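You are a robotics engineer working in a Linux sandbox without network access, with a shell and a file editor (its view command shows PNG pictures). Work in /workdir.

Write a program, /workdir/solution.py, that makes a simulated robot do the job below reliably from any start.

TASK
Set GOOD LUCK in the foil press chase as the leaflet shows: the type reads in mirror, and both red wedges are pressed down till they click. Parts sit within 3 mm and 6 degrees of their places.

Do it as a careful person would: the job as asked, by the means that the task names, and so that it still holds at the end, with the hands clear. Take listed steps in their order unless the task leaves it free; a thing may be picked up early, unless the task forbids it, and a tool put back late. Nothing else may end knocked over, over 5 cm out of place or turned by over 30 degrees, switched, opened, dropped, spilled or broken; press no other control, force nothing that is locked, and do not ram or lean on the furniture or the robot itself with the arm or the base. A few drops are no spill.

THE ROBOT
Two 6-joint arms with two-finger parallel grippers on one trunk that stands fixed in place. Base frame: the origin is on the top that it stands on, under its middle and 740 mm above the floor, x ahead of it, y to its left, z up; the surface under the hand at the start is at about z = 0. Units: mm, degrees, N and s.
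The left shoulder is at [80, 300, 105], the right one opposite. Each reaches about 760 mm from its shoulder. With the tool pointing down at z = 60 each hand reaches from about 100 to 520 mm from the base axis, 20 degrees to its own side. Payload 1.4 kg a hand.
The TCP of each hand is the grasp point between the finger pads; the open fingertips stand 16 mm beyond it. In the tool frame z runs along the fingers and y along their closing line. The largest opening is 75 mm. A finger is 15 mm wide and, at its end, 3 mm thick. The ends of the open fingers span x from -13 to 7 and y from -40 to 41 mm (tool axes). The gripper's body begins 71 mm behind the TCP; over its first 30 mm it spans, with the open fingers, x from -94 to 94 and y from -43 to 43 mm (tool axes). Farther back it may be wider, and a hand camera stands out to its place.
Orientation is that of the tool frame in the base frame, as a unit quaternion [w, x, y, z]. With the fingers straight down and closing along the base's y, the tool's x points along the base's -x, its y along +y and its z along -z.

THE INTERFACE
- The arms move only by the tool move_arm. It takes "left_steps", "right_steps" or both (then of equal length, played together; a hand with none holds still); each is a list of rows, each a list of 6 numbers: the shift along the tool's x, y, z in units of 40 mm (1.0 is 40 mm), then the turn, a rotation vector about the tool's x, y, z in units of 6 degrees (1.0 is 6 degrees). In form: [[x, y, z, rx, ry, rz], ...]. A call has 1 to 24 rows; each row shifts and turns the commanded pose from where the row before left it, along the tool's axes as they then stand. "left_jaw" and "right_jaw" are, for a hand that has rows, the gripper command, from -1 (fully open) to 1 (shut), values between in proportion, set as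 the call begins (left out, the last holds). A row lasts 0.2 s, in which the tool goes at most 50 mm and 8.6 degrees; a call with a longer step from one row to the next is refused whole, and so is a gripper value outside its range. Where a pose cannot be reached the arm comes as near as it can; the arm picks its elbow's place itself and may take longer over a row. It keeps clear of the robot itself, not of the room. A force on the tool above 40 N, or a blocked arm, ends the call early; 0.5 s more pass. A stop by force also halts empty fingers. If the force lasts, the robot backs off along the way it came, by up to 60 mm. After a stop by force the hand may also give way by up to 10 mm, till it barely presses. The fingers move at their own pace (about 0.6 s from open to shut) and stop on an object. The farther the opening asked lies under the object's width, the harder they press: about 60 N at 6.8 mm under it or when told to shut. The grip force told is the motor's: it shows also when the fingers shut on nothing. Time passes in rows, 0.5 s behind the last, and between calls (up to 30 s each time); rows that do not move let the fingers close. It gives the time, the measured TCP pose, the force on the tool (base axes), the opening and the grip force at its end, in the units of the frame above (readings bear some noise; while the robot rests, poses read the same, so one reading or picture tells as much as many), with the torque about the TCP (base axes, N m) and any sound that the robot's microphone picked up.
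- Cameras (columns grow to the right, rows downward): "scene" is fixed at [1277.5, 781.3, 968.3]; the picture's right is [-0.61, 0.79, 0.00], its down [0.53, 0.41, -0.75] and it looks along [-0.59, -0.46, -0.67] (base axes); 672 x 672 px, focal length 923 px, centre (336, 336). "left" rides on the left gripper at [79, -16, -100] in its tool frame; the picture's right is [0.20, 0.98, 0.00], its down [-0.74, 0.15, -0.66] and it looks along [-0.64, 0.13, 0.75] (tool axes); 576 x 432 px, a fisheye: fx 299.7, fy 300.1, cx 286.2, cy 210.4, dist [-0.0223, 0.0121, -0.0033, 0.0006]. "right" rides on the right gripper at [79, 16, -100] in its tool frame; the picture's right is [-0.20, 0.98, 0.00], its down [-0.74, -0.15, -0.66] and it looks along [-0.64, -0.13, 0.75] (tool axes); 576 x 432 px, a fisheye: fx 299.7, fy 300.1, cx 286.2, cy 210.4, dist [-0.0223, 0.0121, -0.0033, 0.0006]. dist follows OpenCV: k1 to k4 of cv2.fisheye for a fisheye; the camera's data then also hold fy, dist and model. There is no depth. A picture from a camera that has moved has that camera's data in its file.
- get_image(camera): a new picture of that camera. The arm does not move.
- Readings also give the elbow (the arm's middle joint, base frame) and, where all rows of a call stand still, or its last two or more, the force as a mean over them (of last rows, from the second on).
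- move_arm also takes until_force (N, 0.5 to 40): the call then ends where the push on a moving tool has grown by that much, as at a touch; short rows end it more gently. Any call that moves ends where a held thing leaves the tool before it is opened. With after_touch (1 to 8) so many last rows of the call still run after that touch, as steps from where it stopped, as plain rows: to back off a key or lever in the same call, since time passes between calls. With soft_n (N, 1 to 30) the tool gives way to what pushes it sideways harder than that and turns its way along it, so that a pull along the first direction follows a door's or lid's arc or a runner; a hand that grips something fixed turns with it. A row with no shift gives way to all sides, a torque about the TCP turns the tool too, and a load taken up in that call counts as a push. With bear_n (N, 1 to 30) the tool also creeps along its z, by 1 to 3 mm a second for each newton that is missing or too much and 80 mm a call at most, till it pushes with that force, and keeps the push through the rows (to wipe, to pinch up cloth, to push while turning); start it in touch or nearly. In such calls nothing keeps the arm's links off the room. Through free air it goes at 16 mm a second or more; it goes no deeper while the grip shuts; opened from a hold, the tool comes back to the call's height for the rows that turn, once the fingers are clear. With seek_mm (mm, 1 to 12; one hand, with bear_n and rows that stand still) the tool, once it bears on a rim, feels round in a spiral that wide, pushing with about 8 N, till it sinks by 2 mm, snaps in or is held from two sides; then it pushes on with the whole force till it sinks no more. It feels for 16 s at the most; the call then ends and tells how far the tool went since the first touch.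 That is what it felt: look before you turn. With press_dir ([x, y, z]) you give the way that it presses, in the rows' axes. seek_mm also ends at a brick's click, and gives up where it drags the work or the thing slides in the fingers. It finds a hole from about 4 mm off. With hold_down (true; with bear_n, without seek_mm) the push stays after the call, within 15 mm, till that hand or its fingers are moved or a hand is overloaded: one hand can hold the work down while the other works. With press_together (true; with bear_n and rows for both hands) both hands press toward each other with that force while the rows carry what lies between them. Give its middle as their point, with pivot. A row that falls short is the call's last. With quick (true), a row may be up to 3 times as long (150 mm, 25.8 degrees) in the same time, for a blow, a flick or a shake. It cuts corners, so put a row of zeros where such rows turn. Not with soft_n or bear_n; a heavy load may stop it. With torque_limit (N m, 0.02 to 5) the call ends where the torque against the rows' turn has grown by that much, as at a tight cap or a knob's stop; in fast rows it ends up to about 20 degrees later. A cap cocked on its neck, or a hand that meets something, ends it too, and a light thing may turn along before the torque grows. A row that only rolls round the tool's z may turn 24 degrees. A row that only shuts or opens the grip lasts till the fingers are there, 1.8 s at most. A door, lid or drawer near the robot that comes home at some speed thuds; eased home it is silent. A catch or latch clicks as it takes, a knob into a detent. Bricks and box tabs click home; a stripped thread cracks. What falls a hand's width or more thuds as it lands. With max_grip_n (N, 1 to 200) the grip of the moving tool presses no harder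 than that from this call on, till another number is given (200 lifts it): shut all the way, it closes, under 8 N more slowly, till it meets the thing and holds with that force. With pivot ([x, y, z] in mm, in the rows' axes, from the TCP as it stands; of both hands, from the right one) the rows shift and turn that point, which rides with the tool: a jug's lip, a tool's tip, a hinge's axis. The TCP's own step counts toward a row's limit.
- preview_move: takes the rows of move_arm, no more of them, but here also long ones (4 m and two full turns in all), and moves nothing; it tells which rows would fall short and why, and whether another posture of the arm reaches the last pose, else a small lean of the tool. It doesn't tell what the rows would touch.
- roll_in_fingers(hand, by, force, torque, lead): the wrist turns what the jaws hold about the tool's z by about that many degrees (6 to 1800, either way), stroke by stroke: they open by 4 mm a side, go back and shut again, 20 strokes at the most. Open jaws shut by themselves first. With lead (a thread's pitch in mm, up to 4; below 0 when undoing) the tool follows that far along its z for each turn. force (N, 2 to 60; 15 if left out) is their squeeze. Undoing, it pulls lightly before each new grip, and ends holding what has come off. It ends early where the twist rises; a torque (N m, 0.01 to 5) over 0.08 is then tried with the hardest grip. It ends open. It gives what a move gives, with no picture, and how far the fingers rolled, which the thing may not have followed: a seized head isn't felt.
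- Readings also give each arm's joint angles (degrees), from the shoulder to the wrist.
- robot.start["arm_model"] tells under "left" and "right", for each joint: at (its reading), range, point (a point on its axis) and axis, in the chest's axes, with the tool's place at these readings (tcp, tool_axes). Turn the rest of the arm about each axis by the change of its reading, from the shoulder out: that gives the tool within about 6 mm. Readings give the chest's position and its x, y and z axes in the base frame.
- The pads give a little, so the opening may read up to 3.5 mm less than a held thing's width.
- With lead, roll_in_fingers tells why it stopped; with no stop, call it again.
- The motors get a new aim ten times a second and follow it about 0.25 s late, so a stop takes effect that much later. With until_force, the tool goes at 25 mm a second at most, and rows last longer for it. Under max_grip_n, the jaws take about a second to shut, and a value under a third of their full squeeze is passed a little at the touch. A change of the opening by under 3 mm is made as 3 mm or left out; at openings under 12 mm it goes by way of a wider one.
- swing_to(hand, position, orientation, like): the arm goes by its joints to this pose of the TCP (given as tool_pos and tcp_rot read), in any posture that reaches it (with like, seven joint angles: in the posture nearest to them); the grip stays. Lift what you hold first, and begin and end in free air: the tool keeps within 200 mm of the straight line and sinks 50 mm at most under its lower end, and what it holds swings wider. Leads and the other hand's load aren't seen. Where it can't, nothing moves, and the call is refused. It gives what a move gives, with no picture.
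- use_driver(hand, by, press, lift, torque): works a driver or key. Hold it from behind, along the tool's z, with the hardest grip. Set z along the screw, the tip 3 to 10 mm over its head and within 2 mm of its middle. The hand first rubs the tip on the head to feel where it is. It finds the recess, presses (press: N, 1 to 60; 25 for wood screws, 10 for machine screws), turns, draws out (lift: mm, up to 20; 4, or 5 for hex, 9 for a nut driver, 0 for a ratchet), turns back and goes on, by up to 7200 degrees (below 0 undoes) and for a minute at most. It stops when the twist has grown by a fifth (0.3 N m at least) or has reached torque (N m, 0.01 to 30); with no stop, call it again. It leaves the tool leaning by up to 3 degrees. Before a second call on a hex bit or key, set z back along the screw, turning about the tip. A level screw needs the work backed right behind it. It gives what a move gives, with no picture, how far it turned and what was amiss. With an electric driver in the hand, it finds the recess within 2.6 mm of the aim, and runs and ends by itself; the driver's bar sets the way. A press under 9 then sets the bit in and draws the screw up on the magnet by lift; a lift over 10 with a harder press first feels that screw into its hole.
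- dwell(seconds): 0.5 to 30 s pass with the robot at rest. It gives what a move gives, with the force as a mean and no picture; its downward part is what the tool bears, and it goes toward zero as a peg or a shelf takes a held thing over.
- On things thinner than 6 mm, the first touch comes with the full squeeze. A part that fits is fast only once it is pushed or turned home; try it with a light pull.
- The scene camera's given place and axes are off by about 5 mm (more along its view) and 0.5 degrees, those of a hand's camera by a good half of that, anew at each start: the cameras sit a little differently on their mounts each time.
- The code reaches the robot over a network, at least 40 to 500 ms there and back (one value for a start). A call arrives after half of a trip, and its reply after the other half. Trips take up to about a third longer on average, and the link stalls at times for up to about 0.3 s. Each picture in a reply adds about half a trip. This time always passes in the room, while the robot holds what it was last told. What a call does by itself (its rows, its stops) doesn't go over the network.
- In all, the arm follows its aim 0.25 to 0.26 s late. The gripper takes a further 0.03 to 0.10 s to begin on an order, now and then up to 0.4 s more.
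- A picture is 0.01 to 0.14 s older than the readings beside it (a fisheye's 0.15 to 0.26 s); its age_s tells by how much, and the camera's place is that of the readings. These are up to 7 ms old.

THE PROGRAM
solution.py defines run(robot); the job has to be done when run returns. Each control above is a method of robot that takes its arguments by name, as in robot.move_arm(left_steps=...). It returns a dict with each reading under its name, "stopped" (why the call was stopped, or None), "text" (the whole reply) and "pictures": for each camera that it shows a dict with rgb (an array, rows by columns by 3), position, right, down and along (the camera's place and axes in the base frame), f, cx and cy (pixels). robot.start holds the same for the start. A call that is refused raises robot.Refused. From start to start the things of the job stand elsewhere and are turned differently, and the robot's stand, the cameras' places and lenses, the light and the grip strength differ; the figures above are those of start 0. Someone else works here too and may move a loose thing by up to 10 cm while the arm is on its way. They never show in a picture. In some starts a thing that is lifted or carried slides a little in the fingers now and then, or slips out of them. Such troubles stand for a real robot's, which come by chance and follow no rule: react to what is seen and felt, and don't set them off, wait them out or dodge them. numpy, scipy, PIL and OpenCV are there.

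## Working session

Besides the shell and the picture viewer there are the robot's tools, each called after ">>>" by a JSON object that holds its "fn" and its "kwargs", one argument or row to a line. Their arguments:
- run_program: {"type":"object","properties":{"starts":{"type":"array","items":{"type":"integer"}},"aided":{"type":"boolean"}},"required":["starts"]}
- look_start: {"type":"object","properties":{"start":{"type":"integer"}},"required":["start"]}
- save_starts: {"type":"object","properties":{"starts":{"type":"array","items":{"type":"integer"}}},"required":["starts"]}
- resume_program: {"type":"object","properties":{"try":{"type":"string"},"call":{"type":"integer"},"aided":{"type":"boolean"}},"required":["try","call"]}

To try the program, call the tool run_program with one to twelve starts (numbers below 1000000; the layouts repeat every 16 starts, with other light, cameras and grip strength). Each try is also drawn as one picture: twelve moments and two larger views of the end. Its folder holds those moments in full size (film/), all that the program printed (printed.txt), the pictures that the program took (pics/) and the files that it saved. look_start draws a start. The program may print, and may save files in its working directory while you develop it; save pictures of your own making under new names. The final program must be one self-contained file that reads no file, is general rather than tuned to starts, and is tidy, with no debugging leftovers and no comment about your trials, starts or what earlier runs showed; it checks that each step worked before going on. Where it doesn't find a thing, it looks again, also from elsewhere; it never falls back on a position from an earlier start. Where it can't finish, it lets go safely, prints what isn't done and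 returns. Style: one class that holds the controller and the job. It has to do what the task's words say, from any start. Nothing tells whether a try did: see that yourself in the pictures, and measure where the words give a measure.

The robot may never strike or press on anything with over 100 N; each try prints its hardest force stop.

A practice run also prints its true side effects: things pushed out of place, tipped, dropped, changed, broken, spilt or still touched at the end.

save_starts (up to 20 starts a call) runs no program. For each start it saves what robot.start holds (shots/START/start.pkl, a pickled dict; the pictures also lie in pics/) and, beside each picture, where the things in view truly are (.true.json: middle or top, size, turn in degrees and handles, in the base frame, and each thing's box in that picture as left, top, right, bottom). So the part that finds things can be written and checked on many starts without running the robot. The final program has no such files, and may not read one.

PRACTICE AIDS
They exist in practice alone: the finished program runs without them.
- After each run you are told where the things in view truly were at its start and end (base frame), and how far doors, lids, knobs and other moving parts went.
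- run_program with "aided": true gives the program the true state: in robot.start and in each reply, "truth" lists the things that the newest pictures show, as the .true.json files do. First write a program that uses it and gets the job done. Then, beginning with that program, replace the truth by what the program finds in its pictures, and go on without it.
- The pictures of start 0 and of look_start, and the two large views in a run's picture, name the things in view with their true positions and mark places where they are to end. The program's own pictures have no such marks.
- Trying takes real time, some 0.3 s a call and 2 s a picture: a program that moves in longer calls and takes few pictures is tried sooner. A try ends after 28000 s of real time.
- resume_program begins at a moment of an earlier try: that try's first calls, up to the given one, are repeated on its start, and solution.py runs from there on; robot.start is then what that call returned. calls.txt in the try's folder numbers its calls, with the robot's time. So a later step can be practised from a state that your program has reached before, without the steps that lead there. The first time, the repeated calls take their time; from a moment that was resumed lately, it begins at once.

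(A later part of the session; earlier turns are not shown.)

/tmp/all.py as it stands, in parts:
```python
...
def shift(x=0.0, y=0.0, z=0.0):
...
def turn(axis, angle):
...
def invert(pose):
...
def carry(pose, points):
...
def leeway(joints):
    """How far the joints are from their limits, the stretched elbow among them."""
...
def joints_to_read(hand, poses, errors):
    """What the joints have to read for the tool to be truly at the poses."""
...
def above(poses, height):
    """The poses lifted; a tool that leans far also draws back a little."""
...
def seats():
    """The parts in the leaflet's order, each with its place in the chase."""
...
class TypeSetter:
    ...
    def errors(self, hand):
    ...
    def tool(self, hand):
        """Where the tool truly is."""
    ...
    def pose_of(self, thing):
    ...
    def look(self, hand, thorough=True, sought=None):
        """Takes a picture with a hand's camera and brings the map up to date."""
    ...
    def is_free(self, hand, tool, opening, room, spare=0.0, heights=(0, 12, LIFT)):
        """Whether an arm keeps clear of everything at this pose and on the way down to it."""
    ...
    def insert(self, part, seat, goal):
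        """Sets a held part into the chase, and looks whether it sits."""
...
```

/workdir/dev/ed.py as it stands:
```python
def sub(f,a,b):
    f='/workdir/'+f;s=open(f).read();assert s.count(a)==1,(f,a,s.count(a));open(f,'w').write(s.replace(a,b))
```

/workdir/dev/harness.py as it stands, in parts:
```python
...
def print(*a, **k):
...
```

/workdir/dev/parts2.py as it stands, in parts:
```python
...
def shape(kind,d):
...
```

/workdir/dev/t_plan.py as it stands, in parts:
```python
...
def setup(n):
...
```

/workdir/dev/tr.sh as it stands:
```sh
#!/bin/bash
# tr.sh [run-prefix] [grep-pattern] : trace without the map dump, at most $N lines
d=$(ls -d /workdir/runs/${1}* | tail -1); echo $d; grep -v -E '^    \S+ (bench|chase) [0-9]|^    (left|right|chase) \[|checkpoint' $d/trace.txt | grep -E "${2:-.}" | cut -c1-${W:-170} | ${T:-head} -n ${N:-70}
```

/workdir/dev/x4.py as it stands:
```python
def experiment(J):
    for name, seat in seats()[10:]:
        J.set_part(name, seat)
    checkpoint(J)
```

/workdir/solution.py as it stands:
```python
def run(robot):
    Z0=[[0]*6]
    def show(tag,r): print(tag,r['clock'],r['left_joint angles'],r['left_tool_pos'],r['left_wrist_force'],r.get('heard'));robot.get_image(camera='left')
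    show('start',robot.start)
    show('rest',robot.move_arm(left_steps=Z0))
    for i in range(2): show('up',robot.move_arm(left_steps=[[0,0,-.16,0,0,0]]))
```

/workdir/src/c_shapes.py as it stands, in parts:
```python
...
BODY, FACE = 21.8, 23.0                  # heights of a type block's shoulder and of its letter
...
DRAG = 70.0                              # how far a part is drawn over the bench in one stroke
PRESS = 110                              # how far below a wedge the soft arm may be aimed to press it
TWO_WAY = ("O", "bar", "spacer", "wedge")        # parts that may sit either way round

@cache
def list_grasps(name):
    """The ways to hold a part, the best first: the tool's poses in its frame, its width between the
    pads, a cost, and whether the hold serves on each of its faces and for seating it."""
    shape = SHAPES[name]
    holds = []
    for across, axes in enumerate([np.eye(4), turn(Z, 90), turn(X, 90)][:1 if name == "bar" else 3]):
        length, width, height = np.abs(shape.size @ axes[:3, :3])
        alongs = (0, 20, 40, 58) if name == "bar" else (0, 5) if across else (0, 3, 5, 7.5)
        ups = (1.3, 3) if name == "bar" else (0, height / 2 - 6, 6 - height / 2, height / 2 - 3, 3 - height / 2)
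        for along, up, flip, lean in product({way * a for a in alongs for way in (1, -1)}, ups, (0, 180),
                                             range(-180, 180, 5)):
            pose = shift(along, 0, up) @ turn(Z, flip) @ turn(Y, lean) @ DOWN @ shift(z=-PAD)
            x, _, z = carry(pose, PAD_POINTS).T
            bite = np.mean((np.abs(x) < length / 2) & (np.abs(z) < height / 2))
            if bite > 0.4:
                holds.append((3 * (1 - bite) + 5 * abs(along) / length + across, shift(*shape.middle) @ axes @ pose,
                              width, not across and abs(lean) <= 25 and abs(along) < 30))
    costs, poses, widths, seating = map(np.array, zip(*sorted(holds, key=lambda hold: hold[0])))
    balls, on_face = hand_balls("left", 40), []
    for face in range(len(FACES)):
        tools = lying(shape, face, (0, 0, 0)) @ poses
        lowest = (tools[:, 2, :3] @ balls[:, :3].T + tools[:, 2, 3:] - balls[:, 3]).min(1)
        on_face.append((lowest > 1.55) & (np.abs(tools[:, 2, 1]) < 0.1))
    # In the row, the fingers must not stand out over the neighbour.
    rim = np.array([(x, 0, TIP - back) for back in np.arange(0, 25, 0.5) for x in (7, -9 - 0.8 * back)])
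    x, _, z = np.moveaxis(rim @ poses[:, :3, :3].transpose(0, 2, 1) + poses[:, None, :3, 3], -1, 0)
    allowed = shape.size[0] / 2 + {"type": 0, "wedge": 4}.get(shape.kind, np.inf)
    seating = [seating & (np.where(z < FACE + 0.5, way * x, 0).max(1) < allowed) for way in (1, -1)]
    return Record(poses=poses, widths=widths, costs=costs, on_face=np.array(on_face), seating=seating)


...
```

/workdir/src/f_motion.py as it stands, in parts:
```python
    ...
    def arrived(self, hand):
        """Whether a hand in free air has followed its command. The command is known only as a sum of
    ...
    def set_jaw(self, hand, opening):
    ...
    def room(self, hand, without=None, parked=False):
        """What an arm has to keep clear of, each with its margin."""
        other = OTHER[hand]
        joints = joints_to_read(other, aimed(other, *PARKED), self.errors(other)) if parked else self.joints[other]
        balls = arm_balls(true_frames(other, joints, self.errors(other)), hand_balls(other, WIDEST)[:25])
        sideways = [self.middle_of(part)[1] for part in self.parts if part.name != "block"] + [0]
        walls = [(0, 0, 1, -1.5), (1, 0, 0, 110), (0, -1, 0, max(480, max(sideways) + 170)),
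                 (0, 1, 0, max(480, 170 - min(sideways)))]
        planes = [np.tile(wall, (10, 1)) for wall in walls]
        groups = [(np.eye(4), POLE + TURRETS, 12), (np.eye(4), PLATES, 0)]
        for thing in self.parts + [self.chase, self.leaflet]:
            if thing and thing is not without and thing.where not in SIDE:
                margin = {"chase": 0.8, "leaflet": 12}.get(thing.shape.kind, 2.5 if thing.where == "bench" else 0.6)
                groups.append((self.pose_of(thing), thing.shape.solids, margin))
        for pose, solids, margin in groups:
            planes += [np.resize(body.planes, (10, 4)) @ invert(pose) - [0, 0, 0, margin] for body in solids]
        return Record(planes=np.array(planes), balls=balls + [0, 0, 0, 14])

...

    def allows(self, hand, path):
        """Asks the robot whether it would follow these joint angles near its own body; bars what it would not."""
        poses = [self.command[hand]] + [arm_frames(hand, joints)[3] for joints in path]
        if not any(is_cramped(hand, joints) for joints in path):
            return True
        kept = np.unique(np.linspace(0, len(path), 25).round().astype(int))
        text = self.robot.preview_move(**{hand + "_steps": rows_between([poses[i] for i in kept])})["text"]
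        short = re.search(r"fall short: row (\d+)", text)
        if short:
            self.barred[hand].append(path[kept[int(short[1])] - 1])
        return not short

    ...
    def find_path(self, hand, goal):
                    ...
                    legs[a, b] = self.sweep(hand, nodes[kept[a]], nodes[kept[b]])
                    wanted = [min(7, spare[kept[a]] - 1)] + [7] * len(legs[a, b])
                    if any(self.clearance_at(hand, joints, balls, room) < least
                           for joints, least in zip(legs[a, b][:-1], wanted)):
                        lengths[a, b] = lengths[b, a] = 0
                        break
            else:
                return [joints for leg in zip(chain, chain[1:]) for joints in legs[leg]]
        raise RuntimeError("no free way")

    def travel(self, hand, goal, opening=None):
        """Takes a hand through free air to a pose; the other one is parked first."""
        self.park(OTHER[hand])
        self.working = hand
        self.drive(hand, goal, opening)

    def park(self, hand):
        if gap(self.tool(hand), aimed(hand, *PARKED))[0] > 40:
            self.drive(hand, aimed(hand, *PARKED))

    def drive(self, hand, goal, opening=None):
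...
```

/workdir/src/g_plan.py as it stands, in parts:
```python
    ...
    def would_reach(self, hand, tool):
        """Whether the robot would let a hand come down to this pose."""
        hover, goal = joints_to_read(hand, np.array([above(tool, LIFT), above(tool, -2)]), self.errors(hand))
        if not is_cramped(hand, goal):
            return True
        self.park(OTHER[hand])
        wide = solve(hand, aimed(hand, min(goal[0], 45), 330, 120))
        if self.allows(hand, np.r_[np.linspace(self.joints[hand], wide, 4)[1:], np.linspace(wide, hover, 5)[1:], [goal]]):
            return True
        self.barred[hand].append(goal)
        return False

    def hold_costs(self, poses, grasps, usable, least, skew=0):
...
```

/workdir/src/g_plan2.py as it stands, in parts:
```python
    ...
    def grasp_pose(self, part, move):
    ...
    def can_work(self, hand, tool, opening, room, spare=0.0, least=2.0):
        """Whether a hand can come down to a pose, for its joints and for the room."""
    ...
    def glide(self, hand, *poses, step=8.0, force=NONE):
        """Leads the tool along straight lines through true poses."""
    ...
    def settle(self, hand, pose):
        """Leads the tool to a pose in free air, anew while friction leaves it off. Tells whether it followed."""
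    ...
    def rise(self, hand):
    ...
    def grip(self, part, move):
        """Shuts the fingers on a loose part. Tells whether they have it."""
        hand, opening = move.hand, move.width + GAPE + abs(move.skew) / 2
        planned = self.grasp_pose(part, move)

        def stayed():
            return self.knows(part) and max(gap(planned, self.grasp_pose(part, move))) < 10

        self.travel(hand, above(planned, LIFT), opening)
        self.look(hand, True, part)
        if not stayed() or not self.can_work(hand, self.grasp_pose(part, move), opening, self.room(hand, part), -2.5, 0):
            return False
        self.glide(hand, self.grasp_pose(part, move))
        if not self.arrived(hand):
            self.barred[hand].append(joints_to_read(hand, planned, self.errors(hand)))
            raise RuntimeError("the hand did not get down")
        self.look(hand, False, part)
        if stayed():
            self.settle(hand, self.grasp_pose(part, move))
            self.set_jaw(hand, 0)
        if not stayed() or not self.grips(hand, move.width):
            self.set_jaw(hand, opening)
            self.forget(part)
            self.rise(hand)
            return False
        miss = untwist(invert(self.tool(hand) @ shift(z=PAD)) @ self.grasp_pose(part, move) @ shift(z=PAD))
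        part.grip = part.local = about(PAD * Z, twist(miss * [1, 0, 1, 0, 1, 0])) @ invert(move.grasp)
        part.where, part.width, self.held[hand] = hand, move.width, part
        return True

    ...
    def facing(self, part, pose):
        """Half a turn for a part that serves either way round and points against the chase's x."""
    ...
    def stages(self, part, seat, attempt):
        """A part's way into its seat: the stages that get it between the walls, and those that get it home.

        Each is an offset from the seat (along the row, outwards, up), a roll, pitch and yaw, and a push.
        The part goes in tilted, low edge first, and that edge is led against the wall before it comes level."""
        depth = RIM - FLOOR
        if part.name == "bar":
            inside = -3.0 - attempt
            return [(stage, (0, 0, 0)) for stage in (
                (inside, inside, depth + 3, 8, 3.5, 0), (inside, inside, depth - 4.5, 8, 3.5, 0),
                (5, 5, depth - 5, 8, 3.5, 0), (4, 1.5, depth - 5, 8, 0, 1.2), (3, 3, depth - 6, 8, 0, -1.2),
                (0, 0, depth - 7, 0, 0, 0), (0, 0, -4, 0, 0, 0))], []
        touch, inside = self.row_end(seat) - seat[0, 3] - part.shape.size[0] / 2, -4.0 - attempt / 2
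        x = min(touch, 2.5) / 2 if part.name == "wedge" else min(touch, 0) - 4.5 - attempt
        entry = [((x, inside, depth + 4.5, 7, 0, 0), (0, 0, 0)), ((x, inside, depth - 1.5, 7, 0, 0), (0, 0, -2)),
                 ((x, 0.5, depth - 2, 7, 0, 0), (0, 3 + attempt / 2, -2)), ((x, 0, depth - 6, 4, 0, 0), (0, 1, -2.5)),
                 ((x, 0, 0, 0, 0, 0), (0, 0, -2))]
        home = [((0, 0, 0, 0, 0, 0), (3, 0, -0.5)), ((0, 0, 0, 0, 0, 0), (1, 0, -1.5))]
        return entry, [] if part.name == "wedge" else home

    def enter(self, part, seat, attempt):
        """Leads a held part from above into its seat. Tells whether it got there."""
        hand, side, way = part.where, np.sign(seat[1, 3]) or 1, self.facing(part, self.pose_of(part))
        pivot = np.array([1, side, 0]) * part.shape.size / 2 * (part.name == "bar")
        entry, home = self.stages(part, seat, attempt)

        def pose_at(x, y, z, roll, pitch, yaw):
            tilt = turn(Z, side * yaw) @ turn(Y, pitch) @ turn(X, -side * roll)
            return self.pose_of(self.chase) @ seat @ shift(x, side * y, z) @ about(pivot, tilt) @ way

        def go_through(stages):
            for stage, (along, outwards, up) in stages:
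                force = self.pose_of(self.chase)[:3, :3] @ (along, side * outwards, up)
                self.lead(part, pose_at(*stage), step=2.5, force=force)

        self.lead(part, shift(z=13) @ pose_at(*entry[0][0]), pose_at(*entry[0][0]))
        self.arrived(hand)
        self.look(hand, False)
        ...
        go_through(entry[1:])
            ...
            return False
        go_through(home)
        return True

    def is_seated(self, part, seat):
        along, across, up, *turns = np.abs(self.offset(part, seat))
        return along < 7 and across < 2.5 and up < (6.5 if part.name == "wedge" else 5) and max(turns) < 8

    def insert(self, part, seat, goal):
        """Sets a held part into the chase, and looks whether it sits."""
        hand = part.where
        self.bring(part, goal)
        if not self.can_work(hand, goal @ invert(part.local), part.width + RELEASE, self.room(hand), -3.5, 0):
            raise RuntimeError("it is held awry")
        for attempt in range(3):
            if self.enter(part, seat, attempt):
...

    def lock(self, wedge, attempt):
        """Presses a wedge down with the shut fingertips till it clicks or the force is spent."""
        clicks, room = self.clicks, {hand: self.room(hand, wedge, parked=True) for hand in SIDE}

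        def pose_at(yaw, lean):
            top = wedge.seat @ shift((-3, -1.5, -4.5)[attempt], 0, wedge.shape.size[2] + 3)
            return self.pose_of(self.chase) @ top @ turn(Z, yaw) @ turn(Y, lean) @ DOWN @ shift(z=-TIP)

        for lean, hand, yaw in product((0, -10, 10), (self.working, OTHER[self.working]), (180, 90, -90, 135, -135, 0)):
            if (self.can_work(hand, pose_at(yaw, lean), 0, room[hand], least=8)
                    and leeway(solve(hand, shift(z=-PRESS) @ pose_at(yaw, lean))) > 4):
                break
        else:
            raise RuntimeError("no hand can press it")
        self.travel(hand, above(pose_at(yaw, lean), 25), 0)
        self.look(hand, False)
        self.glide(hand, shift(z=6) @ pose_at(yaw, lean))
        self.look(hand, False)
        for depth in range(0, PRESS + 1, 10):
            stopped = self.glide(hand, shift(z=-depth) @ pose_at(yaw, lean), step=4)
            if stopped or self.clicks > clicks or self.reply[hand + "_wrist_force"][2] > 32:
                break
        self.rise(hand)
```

```bash
cd /workdir && cat > /tmp/e.py <<'E'
exec(open('/workdir/dev/ed.py').read())
sub('src/c_shapes.py','''PRESS = 110                              # how far below a wedge the soft arm may be aimed to press it
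''','''PRESS = 36                               # the most force, in N, that is aimed at a wedge
''')
sub('src/c_shapes.py','''@cache
def list_grasps(name):''','''def overhang(shape, tools, way):
    """How far the fingers at these poses in a part's frame stand out over its neighbour on one side."""
    rim = np.array([(x, 0, TIP - back) for back in np.arange(0, 25, 0.5) for x in (7, -9 - 0.8 * back)])
    x, _, z = np.moveaxis(rim @ np.swapaxes(tools[..., :3, :3], -1, -2) + tools[..., None, :3, 3], -1, 0)
    return np.where(z < FACE + 0.5, way * x, 0).max(-1) - shape.size[0] / 2


@cache
def list_grasps(name):''')
sub('src/c_shapes.py','''                              width, not across and abs(lean) <= 25 and abs(along) < 30))''',
'''                              width, not across and abs(lean) <= (40 if name == "wedge" else 25) and abs(along) < 30))''')
sub('src/c_shapes.py','''    # In the row, the fingers must not stand out over the neighbour.
    rim = np.array([(x, 0, TIP - back) for back in np.arange(0, 25, 0.5) for x in (7, -9 - 0.8 * back)])
    x, _, z = np.moveaxis(rim @ poses[:, :3, :3].transpose(0, 2, 1) + poses[:, None, :3, 3], -1, 0)
    allowed = shape.size[0] / 2 + {"type": 0, "wedge": 4}.get(shape.kind, np.inf)
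    seating = [seating & (np.where(z < FACE + 0.5, way * x, 0).max(1) < allowed) for way in (1, -1)]
''','''    allowed = {"type": 0, "wedge": -1.5}.get(shape.kind, np.inf)
    seating = [seating & (overhang(shape, poses, way) < allowed) for way in (1, -1)]
''')
sub('src/g_plan2.py','''        self.glide(hand, self.grasp_pose(part, move))
        if not self.arrived(hand):
            self.barred[hand].append(joints_to_read(hand, planned, self.errors(hand)))
            raise RuntimeError("the hand did not get down")
        self.look(hand, False, part)
        if stayed():
            self.settle(hand, self.grasp_pose(part, move))
            self.set_jaw(hand, 0)
''','''        self.glide(hand, self.grasp_pose(part, move))
        if not self.arrived(hand):
            self.bar(hand, planned)
            raise RuntimeError("the hand did not get down")
        for _ in range(3):
            self.look(hand, False, part)
            if not stayed() or gap(self.tool(hand), self.grasp_pose(part, move))[0] < 1.6:
                break
            self.settle(hand, self.grasp_pose(part, move))
        if stayed():
            self.set_jaw(hand, 0)
''')
sub('src/f_motion.py','''    def allows(self, hand, path):''','''    def bar(self, hand, pose):
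        self.barred[hand].append(joints_to_read(hand, pose, self.errors(hand)))

    def allows(self, hand, path):''')
sub('src/f_motion.py','''        self.working = hand
        self.drive(hand, goal, opening)
''','''        self.working = hand
        try:
            self.drive(hand, goal, opening)
        except NoWay:
            self.bar(hand, goal)
            raise
''')
E
python /tmp/e.py; grep -n "NoWay" src/*.py
```

```text
src/f_motion.py:153:        except NoWay:
```

```bash
cd /workdir && cat > /tmp/e.py <<'E'
exec(open('/workdir/dev/ed.py').read())
sub('src/f_motion.py','''        try:
            self.drive(hand, goal, opening)
        except NoWay:
            self.bar(hand, goal)
            raise
''','''        self.drive(hand, goal, opening)
''')
sub('src/f_motion.py','''        raise RuntimeError("no free way")
''','''        if spare[1] < 15:
            self.bar(hand, goal)
        raise RuntimeError("no free way")
''')
sub('src/f_motion.py','''balls=balls + [0, 0, 0, 14])''','''balls=balls + [0, 0, 0, 24 if parked else 14])''')
sub('src/g_plan.py','''        self.barred[hand].append(goal)
        return False
''','''        self.bar(hand, tool)
        return False
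''')
sub('src/g_plan2.py','''        x = min(touch, 2.5) / 2 if part.name == "wedge" else min(touch, 0) - 4.5 - attempt
''','''        x = (0.3, -1.2, 1.8)[attempt] if part.name == "wedge" else min(touch, 0) - 4.5 - attempt
''')
sub('src/g_plan2.py','''        home = [((0, 0, 0, 0, 0, 0), (3, 0, -0.5)), ((0, 0, 0, 0, 0, 0), (1, 0, -1.5))]
        return entry, [] if part.name == "wedge" else home
''','''        if part.name == "wedge":
            return entry + [((0.3, 0, 0, 0, 0, 0), (0, 0, -5))], []
        return entry, [((0, 0, 0, 0, 0, 0), (3, 0, -0.5)), ((0, 0, 0, 0, 0, 0), (1, 0, -1.5))]
''')
sub('src/g_plan2.py','''        go_through(home)
        return True
''','''        go_through(home)
        if part.name == "wedge":
            self.press(hand, self.tool(hand))
        return True

    def press(self, hand, pose):
        """Bears down with the tool at a pose, harder and harder, till a click is heard. Then it eases off."""
        clicks = self.clicks
        for force in range(6, PRESS + 1, 3):
            if (self.glide(hand, pose, step=4, force=-force * Z) or self.clicks > clicks
                    or gap(self.tool(hand), pose)[0] > 9):
                break
        self.glide(hand, shift(z=0 if self.clicks > clicks else 3) @ self.tool(hand), step=6)
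''')
sub('src/g_plan2.py','''        if not self.can_work(hand, goal @ invert(part.local), part.width + RELEASE, self.room(hand), -3.5, 0):
            raise RuntimeError("it is held awry")
''','''        over = overhang(part.shape, invert(part.local), self.facing(part, goal)[0, 0])
        if (not self.can_work(hand, goal @ invert(part.local), part.width + RELEASE, self.room(hand), -3.5, 0)
                or over > {"wedge": 0.8, "type": 3.5}.get(part.shape.kind, np.inf)):
            raise RuntimeError("it is held awry")
''')
s=open('/workdir/src/g_plan2.py').read()
s=s[:s.index('    def lock(')]+'''    def lock(self, wedge, attempt):
        """Presses a wedge that has not clicked yet with the shut fingertips."""
        room = {hand: self.room(hand, wedge, parked=True) for hand in SIDE}
        asides = {90: 0.5, -90: 0.5, 135: 2, -135: 2, 180: 2.5, 0: 3.5}      # by yaw; they keep the fingers off the type

        def pose_at(yaw, lean):
            top = wedge.seat @ shift((0, 1, -1)[attempt] - asides[yaw], 0, wedge.shape.size[2] + 2.5)
            return self.pose_of(self.chase) @ top @ turn(Z, yaw) @ turn(Y, lean) @ DOWN @ shift(z=-TIP)

        for least, lean, hand, yaw in product((12, 4), (0, -10, 10, -20, 20), (self.working, OTHER[self.working]), asides):
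            if self.can_work(hand, pose_at(yaw, lean), 0, room[hand], least=least):
                break
        else:
            raise RuntimeError("no hand can press it")
        self.travel(hand, above(pose_at(yaw, lean), 25), 0)
        for height in (10, 4):
            self.look(hand, False)
            self.settle(hand, shift(z=height) @ pose_at(yaw, lean))
        self.glide(hand, pose_at(yaw, lean), step=2.5, force=-3 * Z)
        self.press(hand, self.tool(hand))
        self.rise(hand)
'''
open('/workdir/src/g_plan2.py','w').write(s)
E
python /tmp/e.py; (cd dev; ls lib.py >/dev/null); (PYTHONPATH=dev python dev/t_plan.py 0 1 2 3 4 5 6 7 > /tmp/p1.txt 2>&1 &  PYTHONPATH=dev python dev/t_plan.py 8 9 10 11 12 13 14 15 > /tmp/p2.txt 2>&1; wait); cat /tmp/p1.txt /tmp/p2.txt | cut -c1-260 | tail -20
```

```text
Traceback (most recent call last):
  File "/workdir/dev/t_plan.py", line 1, in <module>
    from lib import *
  File "/workdir/dev/lib.py", line 3, in <module>
    from mont import mont
  File "/workdir/dev/mont.py", line 1, in <module>
    import cv2,numpy as np,sys
ModuleNotFoundError: No module named 'cv2'
Traceback (most recent call last):
  File "/workdir/dev/t_plan.py", line 1, in <module>
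    from lib import *
  File "/workdir/dev/lib.py", line 3, in <module>
    from mont import mont
  File "/workdir/dev/mont.py", line 1, in <module>
    import cv2,numpy as np,sys
ModuleNotFoundError: No module named 'cv2'
```

```bash
cd /workdir && (python dev/t_plan.py 0 1 2 3 4 5 6 7 > /tmp/p1.txt 2>&1 & python dev/t_plan.py 8 9 10 11 12 13 14 15 > /tmp/p2.txt 2>&1; wait); cat /tmp/p1.txt /tmp/p2.txt | cut -c1-260 | tail -20
```

```text
0 19 31 bar:FAIL[796. 248.]| spacer:l0 | spacer:l0 | G:l-20 l0 | O:l-45 l-5 | O:l-5 | D:l-10 | L:l-5 l0 | U:absent| C:l-30 l-5 | K:l-50s15 l-5 | wedge:l20 r-50 l-10 | wedge:r-50 l-10 
1 15 26 bar:l5 | spacer:r0 | spacer:r-5 | G:absent| O:l-10 | O:r0 | D:r0 | L:r-25 | U:r0 | C:l-10 | K:r-10 | wedge:r0 r-50 r-5 | wedge:r-50 r-5 
2 19 33 bar:l5 | spacer:l40s-15 l-5 | spacer:r0 | G:l0 | O:r-10 | O:r-5 | D:r-5 | L:l-15 | U:r0 r0 | C:l-15 | K:l5 | wedge:r0 r-50 r-10 | wedge:r0 r-50 r-10 
3 18 24 bar:r-5 | spacer:r-10 | spacer:r-5 | G:r-10 | O:r-5 | O:r0 | D:r-35 r0 | L:r-5 | U:r-15 r5 | C:r5 | K:r5 | wedge:r-45 r-50 r0 | wedge:r-50 r0 
4 21 35 bar:l-5 | spacer:l-10 | spacer:r0 | G:l0 r0 | O:r0 | O:r-5 | D:l5 | L:l0 r0 | U:l0 r0 | C:l-10 | K:l0 r0 | wedge:r-5 l-50 r-10 | wedge:r0 l-50 r-10 
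5 20 34 bar:l5 | spacer:r-20 l0 | spacer:r0 | G:l0 r-5 | O:l-10 | O:r-15 | D:l-5 r-10 | L:r0 | U:r25 r-5 | C:l-10 | K:l-5 | wedge:r-50 r-10 | wedge:l0 l-50 r-10 
6 18 31 bar:r5 | spacer:r0 | spacer:r15 r0 | G:r0 | O:r-20 | O:r0 | D:r0 | L:r0 | U:r-5 | C:r-5 | K:r0 | wedge:r0 r-50 r0 | wedge:r0 r-50 r0 
7 17 27 bar:l-5 | spacer:r-10 | spacer:r0 | G:r-25 | O:l-10 | O:absent| D:r-15 | L:l-15 | U:r20 r-5 | C:l0 r-10 | K:l-10 | wedge:r-50 l5 | wedge:l0 l-50 r-15 
8 16 32 bar:l5 | spacer:r0 | spacer:r5 | G:r-10 | O:l-10 | O:l-10 | D:r-10 | L:l-15 | U:r0 | C:l-10 | K:l-10 | wedge:r5 r-50 r-10 | wedge:r-50 r-10 
9 18 30 bar:l-5 | spacer:r0 | spacer:r0 | G:l-10 | O:r0 | O:r-5 | D:r-5 | L:l-15 | U:r0 | C:l5 r0 | K:l-10 | wedge:l10 l-50 r-10 | wedge:r-5 r-50 r-10 
10 19 30 bar:l5 | spacer:r5 | spacer:r0 | G:l-25 | O:r-5 | O:r0 | D:l10 r-10 | L:r-10 r0 | U:r0 | C:l-10 | K:r0 | wedge:r0 r-50 r-10 | wedge:r10 l-50 r-10 
11 16 30 bar:r-5 | spacer:r15 r-10 | spacer:r-45 r-5 | G:r0 r-10 | O:r-10 | O:r-10 | D:r-30 r-10 | L:r-15 | U:r-10 | C:r0 r-10 | K:r-10 | wedge:FAIL[541. -19.]| wedge:FAIL[ 560. -119.]
12 18 30 bar:r-5 | spacer:r0 | spacer:l-5 | G:l5 r0 | O:l-10 | O:r-5 | D:l-10 | L:r0 | U:r-10 | C:l0 | K:l10 r0 | wedge:r-50 r-10 | wedge:r0 r-50 r-10 
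13 18 23 bar:l-20 | spacer:l0 | spacer:l0 | G:l-20 | O:l-5 | O:l-5 | D:l-10 | L:l-40 l0 | U:l-5 | C:FAIL[753. 182.]| K:l-50 l-5 | wedge:l0 l-50 l-10 | wedge:l5 l-50 l-10 
14 17 30 bar:l5 | spacer:r0 | spacer:r0 | G:absent| O:r-10 | O:r0 | D:r0 | L:r0 | U:r0 r0 | C:r-5 | K:l-10 | wedge:r10 l-50 r-5 | wedge:r0 l-50 r-5 
15 18 29 bar:r5 | spacer:r0 | spacer:r0 | G:l-10 | O:r-5 | O:l-10 | D:r0 | L:l-15 r0 | U:r-5 | C:l-10 | K:r-15 | wedge:r-10 l-50 r-10 | wedge:l0 l-50 r-10 
```

```bash
cd /workdir && cat > /tmp/b.py <<'E'
import sys;sys.path.insert(0,'dev')
from t_plan import *
import t_plan
globals().update(vars(t_plan))
J=setup(11)
for name,seat in seats()[:11]:
    p=[p for p in J.parts if p.name==name and p.where=='bench'][0];p.where='chase';p.local=seat
w=[p for p in J.parts if p.name=='wedge'][0]
g=list_grasps('wedge');seat=J.pose_of(J.chase)@seats()[11][1]
room=J.room('right',w,parked=True)
for way,yaw in ((1,0),(-1,180)):
  ov=overhang(w.shape,g.poses,way)
  for i in range(len(g.poses)):
    P=g.poses[i];lean=np.degrees(np.arctan2(-P[2,0],-P[2,2]))
    if abs(P[1,1])>.99 and abs(lean)<=50 and ov[i]<1 and g.on_face[0][i] and way==1:
        T=seat@turn(Z,yaw)@P
        j=joints_to_read('right',np.array([T,above(T,LIFT)]),J.errors('right'))
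        if leeway(j).min()>0: print(way,round(lean),carry(P,PAD*Z).round(1),'ov',ov[i].round(1),'cost',g.costs[i].round(1),'lee',leeway(j).round(1),j[0].round(),J.is_free('right',T,32,room))
E
python /tmp/b.py 2>&1 | tail -40 | cut -c1-200
```

```text
1 50 [-3.   0.  10.2] ov -1.1 cost 1.6 lee [37.  39.6] [ 48.   2. 138.   1. 125.  36.] False
1 40 [-3.   0.  10.2] ov -0.5 cost 1.6 lee [45.8 48.6] [ 44.   4. 129.  15. 117.  37.] False
1 35 [-3.   0.  10.2] ov 0.4 cost 1.6 lee [50.4 53.6] [ 42.   6. 125.  21. 113.  37.] False
1 45 [-3.   0.  10.2] ov -0.8 cost 1.7 lee [41.4 44.1] [ 46.   3. 134.   8. 121.  36.] False
1 40 [-3.   0.  14.4] ov -0.5 cost 1.8 lee [46.4 49.3] [ 44.   4. 129.  16. 117.  37.] False
1 35 [-3.   0.  14.4] ov 0.2 cost 1.8 lee [50.9 53.3] [ 42.   6. 124.  22. 113.  37.] False
1 50 [-3.   0.  14.4] ov -1.1 cost 1.9 lee [37.5 40.3] [ 48.   1. 137.   2. 125.  36.] False
1 45 [-3.   0.  14.4] ov -0.8 cost 2.0 lee [41.9 44.7] [ 46.   2. 133.   9. 121.  36.] False
1 35 [-3.   0.  17.4] ov -0.0 cost 2.4 lee [51.4 53.1] [ 42.   6. 124.  23. 113.  37.] False
1 30 [-3.   0.  17.4] ov 0.6 cost 2.4 lee [52.5 50.2] [ 41.   8. 119.  29. 109.  37.] True
1 40 [-3.   0.  17.4] ov -0.5 cost 2.5 lee [46.8 49.8] [ 44.   3. 128.  16. 117.  37.] False
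1 50 [-3.   0.  17.4] ov -1.1 cost 2.6 lee [37.9 40.8] [ 48.   0. 137.   3. 125.  36.] False
1 45 [-3.   0.  17.4] ov -0.8 cost 2.6 lee [42.3 45.2] [ 46.   2. 133.  10. 121.  36.] False
1 50 [-5.   0.  10.2] ov -3.1 cost 2.8 lee [36.8 39.5] [ 48.   1. 138.   1. 125.  36.] False
1 45 [-5.   0.  10.2] ov -2.8 cost 2.8 lee [41.1 43.9] [ 46.   2. 134.   8. 121.  37.] False
1 35 [-5.   0.  10.2] ov -1.6 cost 2.8 lee [50.1 53.3] [ 43.   6. 125.  21. 113.  37.] False
1 30 [-5.   0.  10.2] ov -0.3 cost 2.8 lee [53.2 51. ] [ 41.   8. 120.  27. 109.  37.] False
1 40 [-5.   0.  10.2] ov -2.5 cost 2.9 lee [45.5 48.4] [ 45.   4. 129.  15. 117.  37.] False
1 35 [-5.   0.  14.4] ov -1.8 cost 3.0 lee [50.6 53.5] [ 43.   6. 124.  22. 113.  37.] False
1 30 [-5.   0.  14.4] ov -1.0 cost 3.0 lee [52.9 50.6] [ 41.   8. 120.  28. 109.  37.] False
1 50 [-5.   0.  14.4] ov -3.1 cost 3.1 lee [37.3 40.1] [ 48.   1. 138.   2. 125.  36.] False
1 45 [-5.   0.  14.4] ov -2.8 cost 3.1 lee [41.6 44.5] [ 46.   2. 133.   9. 121.  37.] False
1 40 [-5.   0.  14.4] ov -2.5 cost 3.1 lee [46.1 49.1] [ 45.   3. 129.  16. 117.  37.] False
1 25 [-5.   0.  14.4] ov 0.0 cost 3.1 lee [50.5 45.8] [ 39.  11. 115.  34. 106.  36.] False
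1 35 [-5.   0.  17.4] ov -2.0 cost 3.5 lee [51.  53.2] [ 43.   5. 124.  23. 113.  37.] False
1 30 [-5.   0.  17.4] ov -1.4 cost 3.5 lee [52.6 50.4] [ 41.   8. 119.  29. 109.  37.] True
1 20 [-5.   0.  17.4] ov 0.1 cost 3.5 lee [47.8 39.7] [ 37.  14. 110.  40. 102.  36.] True
1 20 [-7.5  0.  10.2] ov 0.1 cost 4.2 lee [48.6 41.4] [ 38.  14. 111.  38. 102.  36.] False
1 30 [-7.5  0.  10.2] ov -2.8 cost 4.3 lee [53.4 51.2] [ 41.   8. 121.  27. 109.  37.] False
1 25 [-7.5  0.  10.2] ov -1.4 cost 4.3 lee [51.  46.7] [ 39.  11. 116.  33. 106.  37.] False
1 45 [-7.5  0.  10.2] ov -5.3 cost 4.4 lee [40.8 43.6] [ 47.   2. 134.   8. 121.  37.] False
1 40 [-7.5  0.  10.2] ov -5.0 cost 4.4 lee [45.2 48.1] [ 45.   4. 130.  15. 117.  37.] False
1 35 [-7.5  0.  10.2] ov -4.1 cost 4.4 lee [49.7 53. ] [ 43.   6. 125.  21. 113.  37.] False
1 20 [-7.5  0.  14.4] ov -1.3 cost 4.4 lee [48.3 40.4] [ 38.  14. 111.  39. 102.  36.] False
1 50 [-7.5  0.  10.2] ov -5.6 cost 4.4 lee [36.5 39.3] [ 49.   1. 139.   1. 126.  36.] False
1 15 [-7.5  0.  14.4] ov -0.1 cost 4.4 lee [43.4 35.1] [ 36.  17. 106.  45.  99.  35.] False
```

```bash
cd /workdir && cat > /tmp/e.py <<'E'
exec(open('/workdir/dev/ed.py').read())
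sub('src/c_shapes.py','''(0, 5) if across else (0, 3, 5, 7.5)''','''(0, 5) if across else (0, 3, 5, 6.3, 7.5)''')
sub('src/c_shapes.py','''"wedge": -1.5}''','''"wedge": -1.0}''')
sub('src/c_shapes.py','''(40 if name == "wedge" else 25)''','''(30 if name == "wedge" else 25)''')
E
python /tmp/e.py; python /tmp/b.py 2>&1 | grep True; python dev/t_plan.py 11 3 | cut -c1-250; python dev/build.py exp=dev/x4.py ck=runs/020_start61/ck/425.bin; sed -i 's/\[10:\]/[11:]/' dev/x4.py;  python dev/build.py exp=dev/x4.py ck=runs/020_start61/ck/425.bin; grep -n -A1 'checkpoint' runs/020_start61/trace.txt | tail -8 | cut -c1-100; grep -n -A1 'checkpoint' runs/020_start51/trace.txt | tail -6 | cut -c1-100
```

```text
1 30 [-3.   0.  17.4] ov 0.6 cost 2.4 lee [52.5 50.2] [ 41.   8. 119.  29. 109.  37.] True
1 30 [-5.   0.  17.4] ov -1.4 cost 3.5 lee [52.6 50.4] [ 41.   8. 119.  29. 109.  37.] True
1 20 [-5.   0.  17.4] ov 0.1 cost 3.5 lee [47.8 39.7] [ 37.  14. 110.  40. 102.  36.] True
11 22 39 bar:r-5 | spacer:r15 r-10 | spacer:r-45 r-5 | G:r0 r-10 | O:r-10 | O:r-10 | D:r-30 r-10 | L:r-15 | U:r-10 | C:r0 r-10 | K:r-10 | wedge:r-30 r-50 r-30 | wedge:r30 r-50 r-30 
3 18 26 bar:r-5 | spacer:r-10 | spacer:r-5 | G:r-10 | O:r-5 | O:r0 | D:r-35 r0 | L:r-5 | U:r-15 r5 | C:r5 | K:r5 | wedge:r-45 r-50 r0 | wedge:r-50 r0 
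2052 lines
2052 lines
453:[384] checkpoint
454-[384] 666s > set_part K [-30. -22.   6.]h0
--
493:[425] checkpoint
494-[425] 735s > set_part wedge [-51.  22.   6.]h0
--
659:[644] checkpoint
660-[644] 1106s > set_part wedge [-51. -22.   6.]h0
--
377:[377] checkpoint
378-[377] 659s > set_part wedge [-51.  22.   6.]h0
--
477:[481] checkpoint
478-[481] 852s > set_part wedge [-51. -22.   6.]h0
```

>>> {"fn": "resume_program", "kwargs": {
  "try": "020_start61",
  "call": 425
}}

```text
start 61: the program ran to its end; ended at 1169 s after 251 calls; force stops 0; side effects: none; picture: runs/023_start61/film.png
truly, at the start (base frame, mm): line spacing bar middle [589.0, 315.0, 5.0], turned -9.0 degrees; end spacer middle [309.0, 220.0, 10.0], turned 20.0 degrees; letter g type block middle [514.0, 72.0, 12.0], turned 160.0 degrees; letter o type block middle [449.0, 331.0, 12.0], turned -107.0 degrees; letter o type block middle [471.0, 287.0, 12.0], turned 73.0 degrees; letter d type block middle [230.0, 323.0, 12.0], turned 87.0 degrees; end spacer middle [307.0, 115.0, 10.0], turned 172.0 degrees; letter l type block middle [659.0, 187.0, 12.0], turned 104.0 degrees; letter u type block middle [65.0, 123.0, 12.0], turned -174.0 degrees; letter c type block middle [753.0, 182.0, 12.0], turned 179.0 degrees; letter k type block middle [711.0, 153.0, 12.0], turned 99.0 degrees; locking wedge middle [113.0, 43.0, 7.0], turned 131.0 degrees; locking wedge middle [137.0, 183.0, 7.0], turned -154.0 degrees; leaflet middle [440.0, -133.0, 133.0], turned 171.0 degrees; letter t type block middle [230.0, 140.0, 12.0], turned 176.0 degrees; letter e type block middle [610.0, 200.0, 12.0], turned 180.0 degrees
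truly, at the end (base frame, mm): line spacing bar middle [450.0, 165.0, 11.0], turned 0.0 degrees; end spacer middle [398.0, 187.0, 16.0], turned 0.0 degrees; letter g type block middle [415.0, 143.0, 18.0], turned -180.0 degrees; letter o type block middle [460.0, 143.0, 18.0], turned -180.0 degrees; letter o type block middle [437.0, 143.0, 18.0], turned 0.0 degrees; letter d type block middle [482.0, 144.0, 18.0], turned -180.0 degrees; end spacer middle [397.0, 143.0, 16.0], turned -180.0 degrees; letter l type block middle [413.0, 187.0, 18.0], turned -180.0 degrees; letter u type block middle [435.0, 187.0, 18.0], turned -180.0 degrees; letter c type block middle [457.0, 187.0, 18.0], turned -180.0 degrees; letter k type block middle [481.0, 187.0, 18.0], turned -180.0 degrees; locking wedge middle [501.0, 143.0, 17.0], turned -180.0 degrees; locking wedge middle [501.0, 187.0, 17.0], turned -180.0 degrees; letter e type block middle [609.0, 202.0, 12.0], turned 176.0 degrees; leaflet middle [440.0, -133.0, 133.0], turned 171.0 degrees; leaflet middle [450.0, -571.0, 133.0], turned 0.0 degrees
```

```bash
cd /workdir && N=70 W=150 dev/tr.sh 023 'stage|heard|STOP|raised|> lock|SEATED|held|> insert'; cat dev/t_c.py; python dev/build.py exp=dev/x4.py ck=runs/020_start51/ck/377.bin
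```

```text
/workdir/runs/023_start61
    held wedge True [-0.4  0.1  0.1 -0.1  1.1  0. ] 
    held wedge True [-0.1 -0.1  0.8  0.  -1.8  0. ] 
[476] 830s > insert <wedge> [-51.  22.   6.]h0 [503.3 147.9   6. ]h-0
    held wedge True [-0.5  0.1  1.  -0.  -0.4  0.1] 
    [479] stage wedge at [ 0.6 -3.8 14.2 -6.9 -0.3 -0.2] F [-0.9  1.1 -0.3] open 24.2
    held wedge True [-0.4 -0.1  0.3  0.1  8.4  0. ] 
    [482] stage wedge at [ 2.  -4.4  8.9 -7.2 -0.4 -0. ] F [-2.3  1.5  2.7] open 24.2
    [483] stage wedge at [ 2.8  3.5  6.8 -6.7 -0.3 -0.1] F [ 1.6 -3.1 -0.3] open 24.2
    [484] stage wedge at [ 2.7  1.3  0.9 -4.4 -0.3  0. ] F [-0.5  0.7  2.4] open 24.2
    [485] stage wedge at [ 2.  -0.1  1.1 -0.9  0.1  0.3] F [-1.6  1.6  2.4] open 24.2
    [486] stage wedge at [ 2.3 -0.6 -0.4 -0.4 -0.4  0.3] F [ 4.7 -1.   2.7] open 24.2
[500] 876s > lock <wedge> 0
[520] 910s > lock <wedge> 1
[538] 939s > lock <wedge> 2
[568] 987s > insert <wedge> [-51.  22.   6.]h0 [503.3 147.9   6. ]h-0
    held wedge True [-0.4  0.2  1.7 -0.  -1.2  0.2] 
    [571] stage wedge at [-0.9 -5.6 16.4 -6.9 -0.2  0.3] F [-0.4  1.1  1.4] open 24.2
    held wedge True [-0.2  0.1  1.1 -0.  -1.7 -0.1] 
    [575] stage wedge at [ 1.3 -3.5  8.1 -7.2 -0.1 -0.2] F [-1.4  1.3  3.3] open 24.2
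    [576] stage wedge at [ 0.8  2.5  2.8 -7.  -0.5 -0.5] F [ 2.1 -3.  -0.2] open 24.2
    [577] stage wedge at [ 1.3  1.4  1.4 -4.5 -0.5 -0.1] F [ 1.  -0.5  0.7] open 24.2
    [578] stage wedge at [ 0.8  0.   0.6 -0.9 -0.3 -0.1] F [-3.4 -0.   3.4] open 24.2
    [579] stage wedge at [ 1.   0.  -0.2 -0.5 -0.3  0. ] F [-2.   0.1  5.4] open 24.2
  [585] heard snap
[590] SEATED wedge [0.8 0.2 1.1 0.3 0.2 0.1]
    held wedge True [ 0.5  0.2  0.7 -0.   0.8  0. ] 
    held wedge True [-0.2  0.   1.   0.1 -2.   0. ] 
[641] 1108s > insert <wedge> [-51. -22.   6.]h0 [503.5 191.9   6. ]h-0
    held wedge True [-0.8  0.1  1.2  0.1 -1.1 -0. ] 
    [644] stage wedge at [-0.1  3.7 14.   6.5 -0.3  0.2] F [-1.1  1.2  0.4] open 24.4
    held wedge True [-0.1 -0.2  0.1 -0.   8.9  0. ] 
    [649] stage wedge at [2.4 3.1 9.7 6.6 0.1 0.3] F [ 0.9 -0.5  1.3] open 24.4
    [650] stage wedge at [ 1.8 -2.2  9.8  6.3  0.1  0.3] F [-0.8  2.5  3.1] open 24.4
    [651] stage wedge at [ 2.  -0.5  9.1  4.3 -0.   0.2] F [2.  0.3 3.7] open 24.4
    [652] stage wedge at [ 2.4  1.4  7.9  0.7  0.6 -0.1] F [ 6.5 -0.9  3.2] open 24.4
    [653] stage wedge at [ 2.2  0.6  7.7  0.  -0.1  0. ] F [ 0.6 -1.1  7.4] open 24.4
    held wedge True [-0.9  0.1  1.1 -0.  -1.6  0.1] 
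    [656] stage wedge at [-3.7  4.6 21.1  7.1  0.8  0.1] F [-0.3 -0.6  0.5] open 24.4
    held wedge True [-0.7  0.   1.   0.  -0.6  0. ] 
    [661] stage wedge at [ 0.6  3.5  7.8  6.6 -0.2  0.2] F [-1.   0.4  1.2] open 24.4
    [662] stage wedge at [ 1.3 -2.1  5.1  6.3 -0.4  0.2] F [-1.9  3.1  1.4] open 24.4
    [663] stage wedge at [ 1.3 -0.7  3.9  4.  -0.4 -0. ] F [1.8 1.2 0.5] open 24.4
    [664] stage wedge at [ 0.4  2.1  0.7  0.4 -0.3 -0. ] F [-7.6  2.2  2.8] open 24.4
    [665] stage wedge at [ 0.6  1.  -0.6  0.  -0.   0.1] F [-1.1  0.7  4.6] open 24.4
  [671] heard snap
[676] SEATED wedge [ 0.6  0.1  0.2  0.4 -0.6 -0.4]
R=Replay(sys.argv[1])
for n in range(int(sys.argv[2]),int(sys.argv[3])+1):
    nm,k,r=R.at(n)
    if nm=='move_arm':
        h='left' if 'left_steps' in k else 'right'
        print(n,h[0],len(k[h+'_steps']),k.get(h+'_jaw',''),r['clock'],r[h+'_tool_pos'],r[h+'_wrist_force'],r[h+'_opening'],r[h+'_gripper_force'],r['stopped'] or '',r.get('heard',''))
    else: print(n,nm)
2052 lines
```

>>> {"fn": "resume_program", "kwargs": {
  "try": "020_start51",
  "call": 377
}}

```text
start 51: the program ran to its end; ended at 903 s after 147 calls; force stops 0; side effects: none; picture: runs/024_start51/film.png
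truly, at the start (base frame, mm): line spacing bar middle [204.0, 118.0, 5.0], turned -29.0 degrees; end spacer middle [449.0, -510.0, 10.0], turned 30.0 degrees; letter g type block middle [308.0, -87.0, 12.0], turned 57.0 degrees; letter o type block middle [112.0, -30.0, 12.0], turned -150.0 degrees; letter o type block middle [466.0, -347.0, 12.0], turned -165.0 degrees; letter d type block middle [619.0, -521.0, 12.0], turned -119.0 degrees; end spacer middle [460.0, -158.0, 10.0], turned -2.0 degrees; letter l type block middle [162.0, -111.0, 12.0], turned 34.0 degrees; letter u type block middle [555.0, -245.0, 12.0], turned -148.0 degrees; letter c type block middle [497.0, -187.0, 12.0], turned -74.0 degrees; letter k type block middle [352.0, -57.0, 12.0], turned 169.0 degrees; locking wedge middle [707.0, -346.0, 7.0], turned 90.0 degrees; locking wedge middle [473.0, -560.0, 7.0], turned -27.0 degrees; letter t type block middle [516.0, -361.0, 12.0], turned -49.0 degrees; letter e type block middle [205.0, -134.0, 12.0], turned -45.0 degrees; leaflet middle [520.0, 59.0, 133.0], turned -51.0 degrees
truly, at the end (base frame, mm): line spacing bar middle [343.0, -222.0, 11.0], turned -45.0 degrees; end spacer middle [365.0, -275.0, 16.0], turned -45.0 degrees; letter g type block middle [384.0, -232.0, 18.0], turned -45.0 degrees; letter o type block middle [351.0, -200.0, 18.0], turned 135.0 degrees; letter o type block middle [367.0, -216.0, 18.0], turned -45.0 degrees; letter d type block middle [336.0, -184.0, 18.0], turned -45.0 degrees; end spacer middle [396.0, -244.0, 16.0], turned -45.0 degrees; letter l type block middle [354.0, -264.0, 18.0], turned -45.0 degrees; letter u type block middle [339.0, -249.0, 18.0], turned -45.0 degrees; letter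 c type block middle [323.0, -233.0, 18.0], turned -45.0 degrees; letter k type block middle [306.0, -217.0, 18.0], turned -45.0 degrees; locking wedge middle [291.0, -202.0, 17.0], turned -45.0 degrees; locking wedge middle [322.0, -171.0, 17.0], turned 135.0 degrees; letter e type block middle [205.0, -134.0, 12.0], turned -45.0 degrees; letter t type block middle [516.0, -361.0, 12.0], turned -49.0 degrees; leaflet middle [520.0, 59.0, 133.0], turned -51.0 degrees
```

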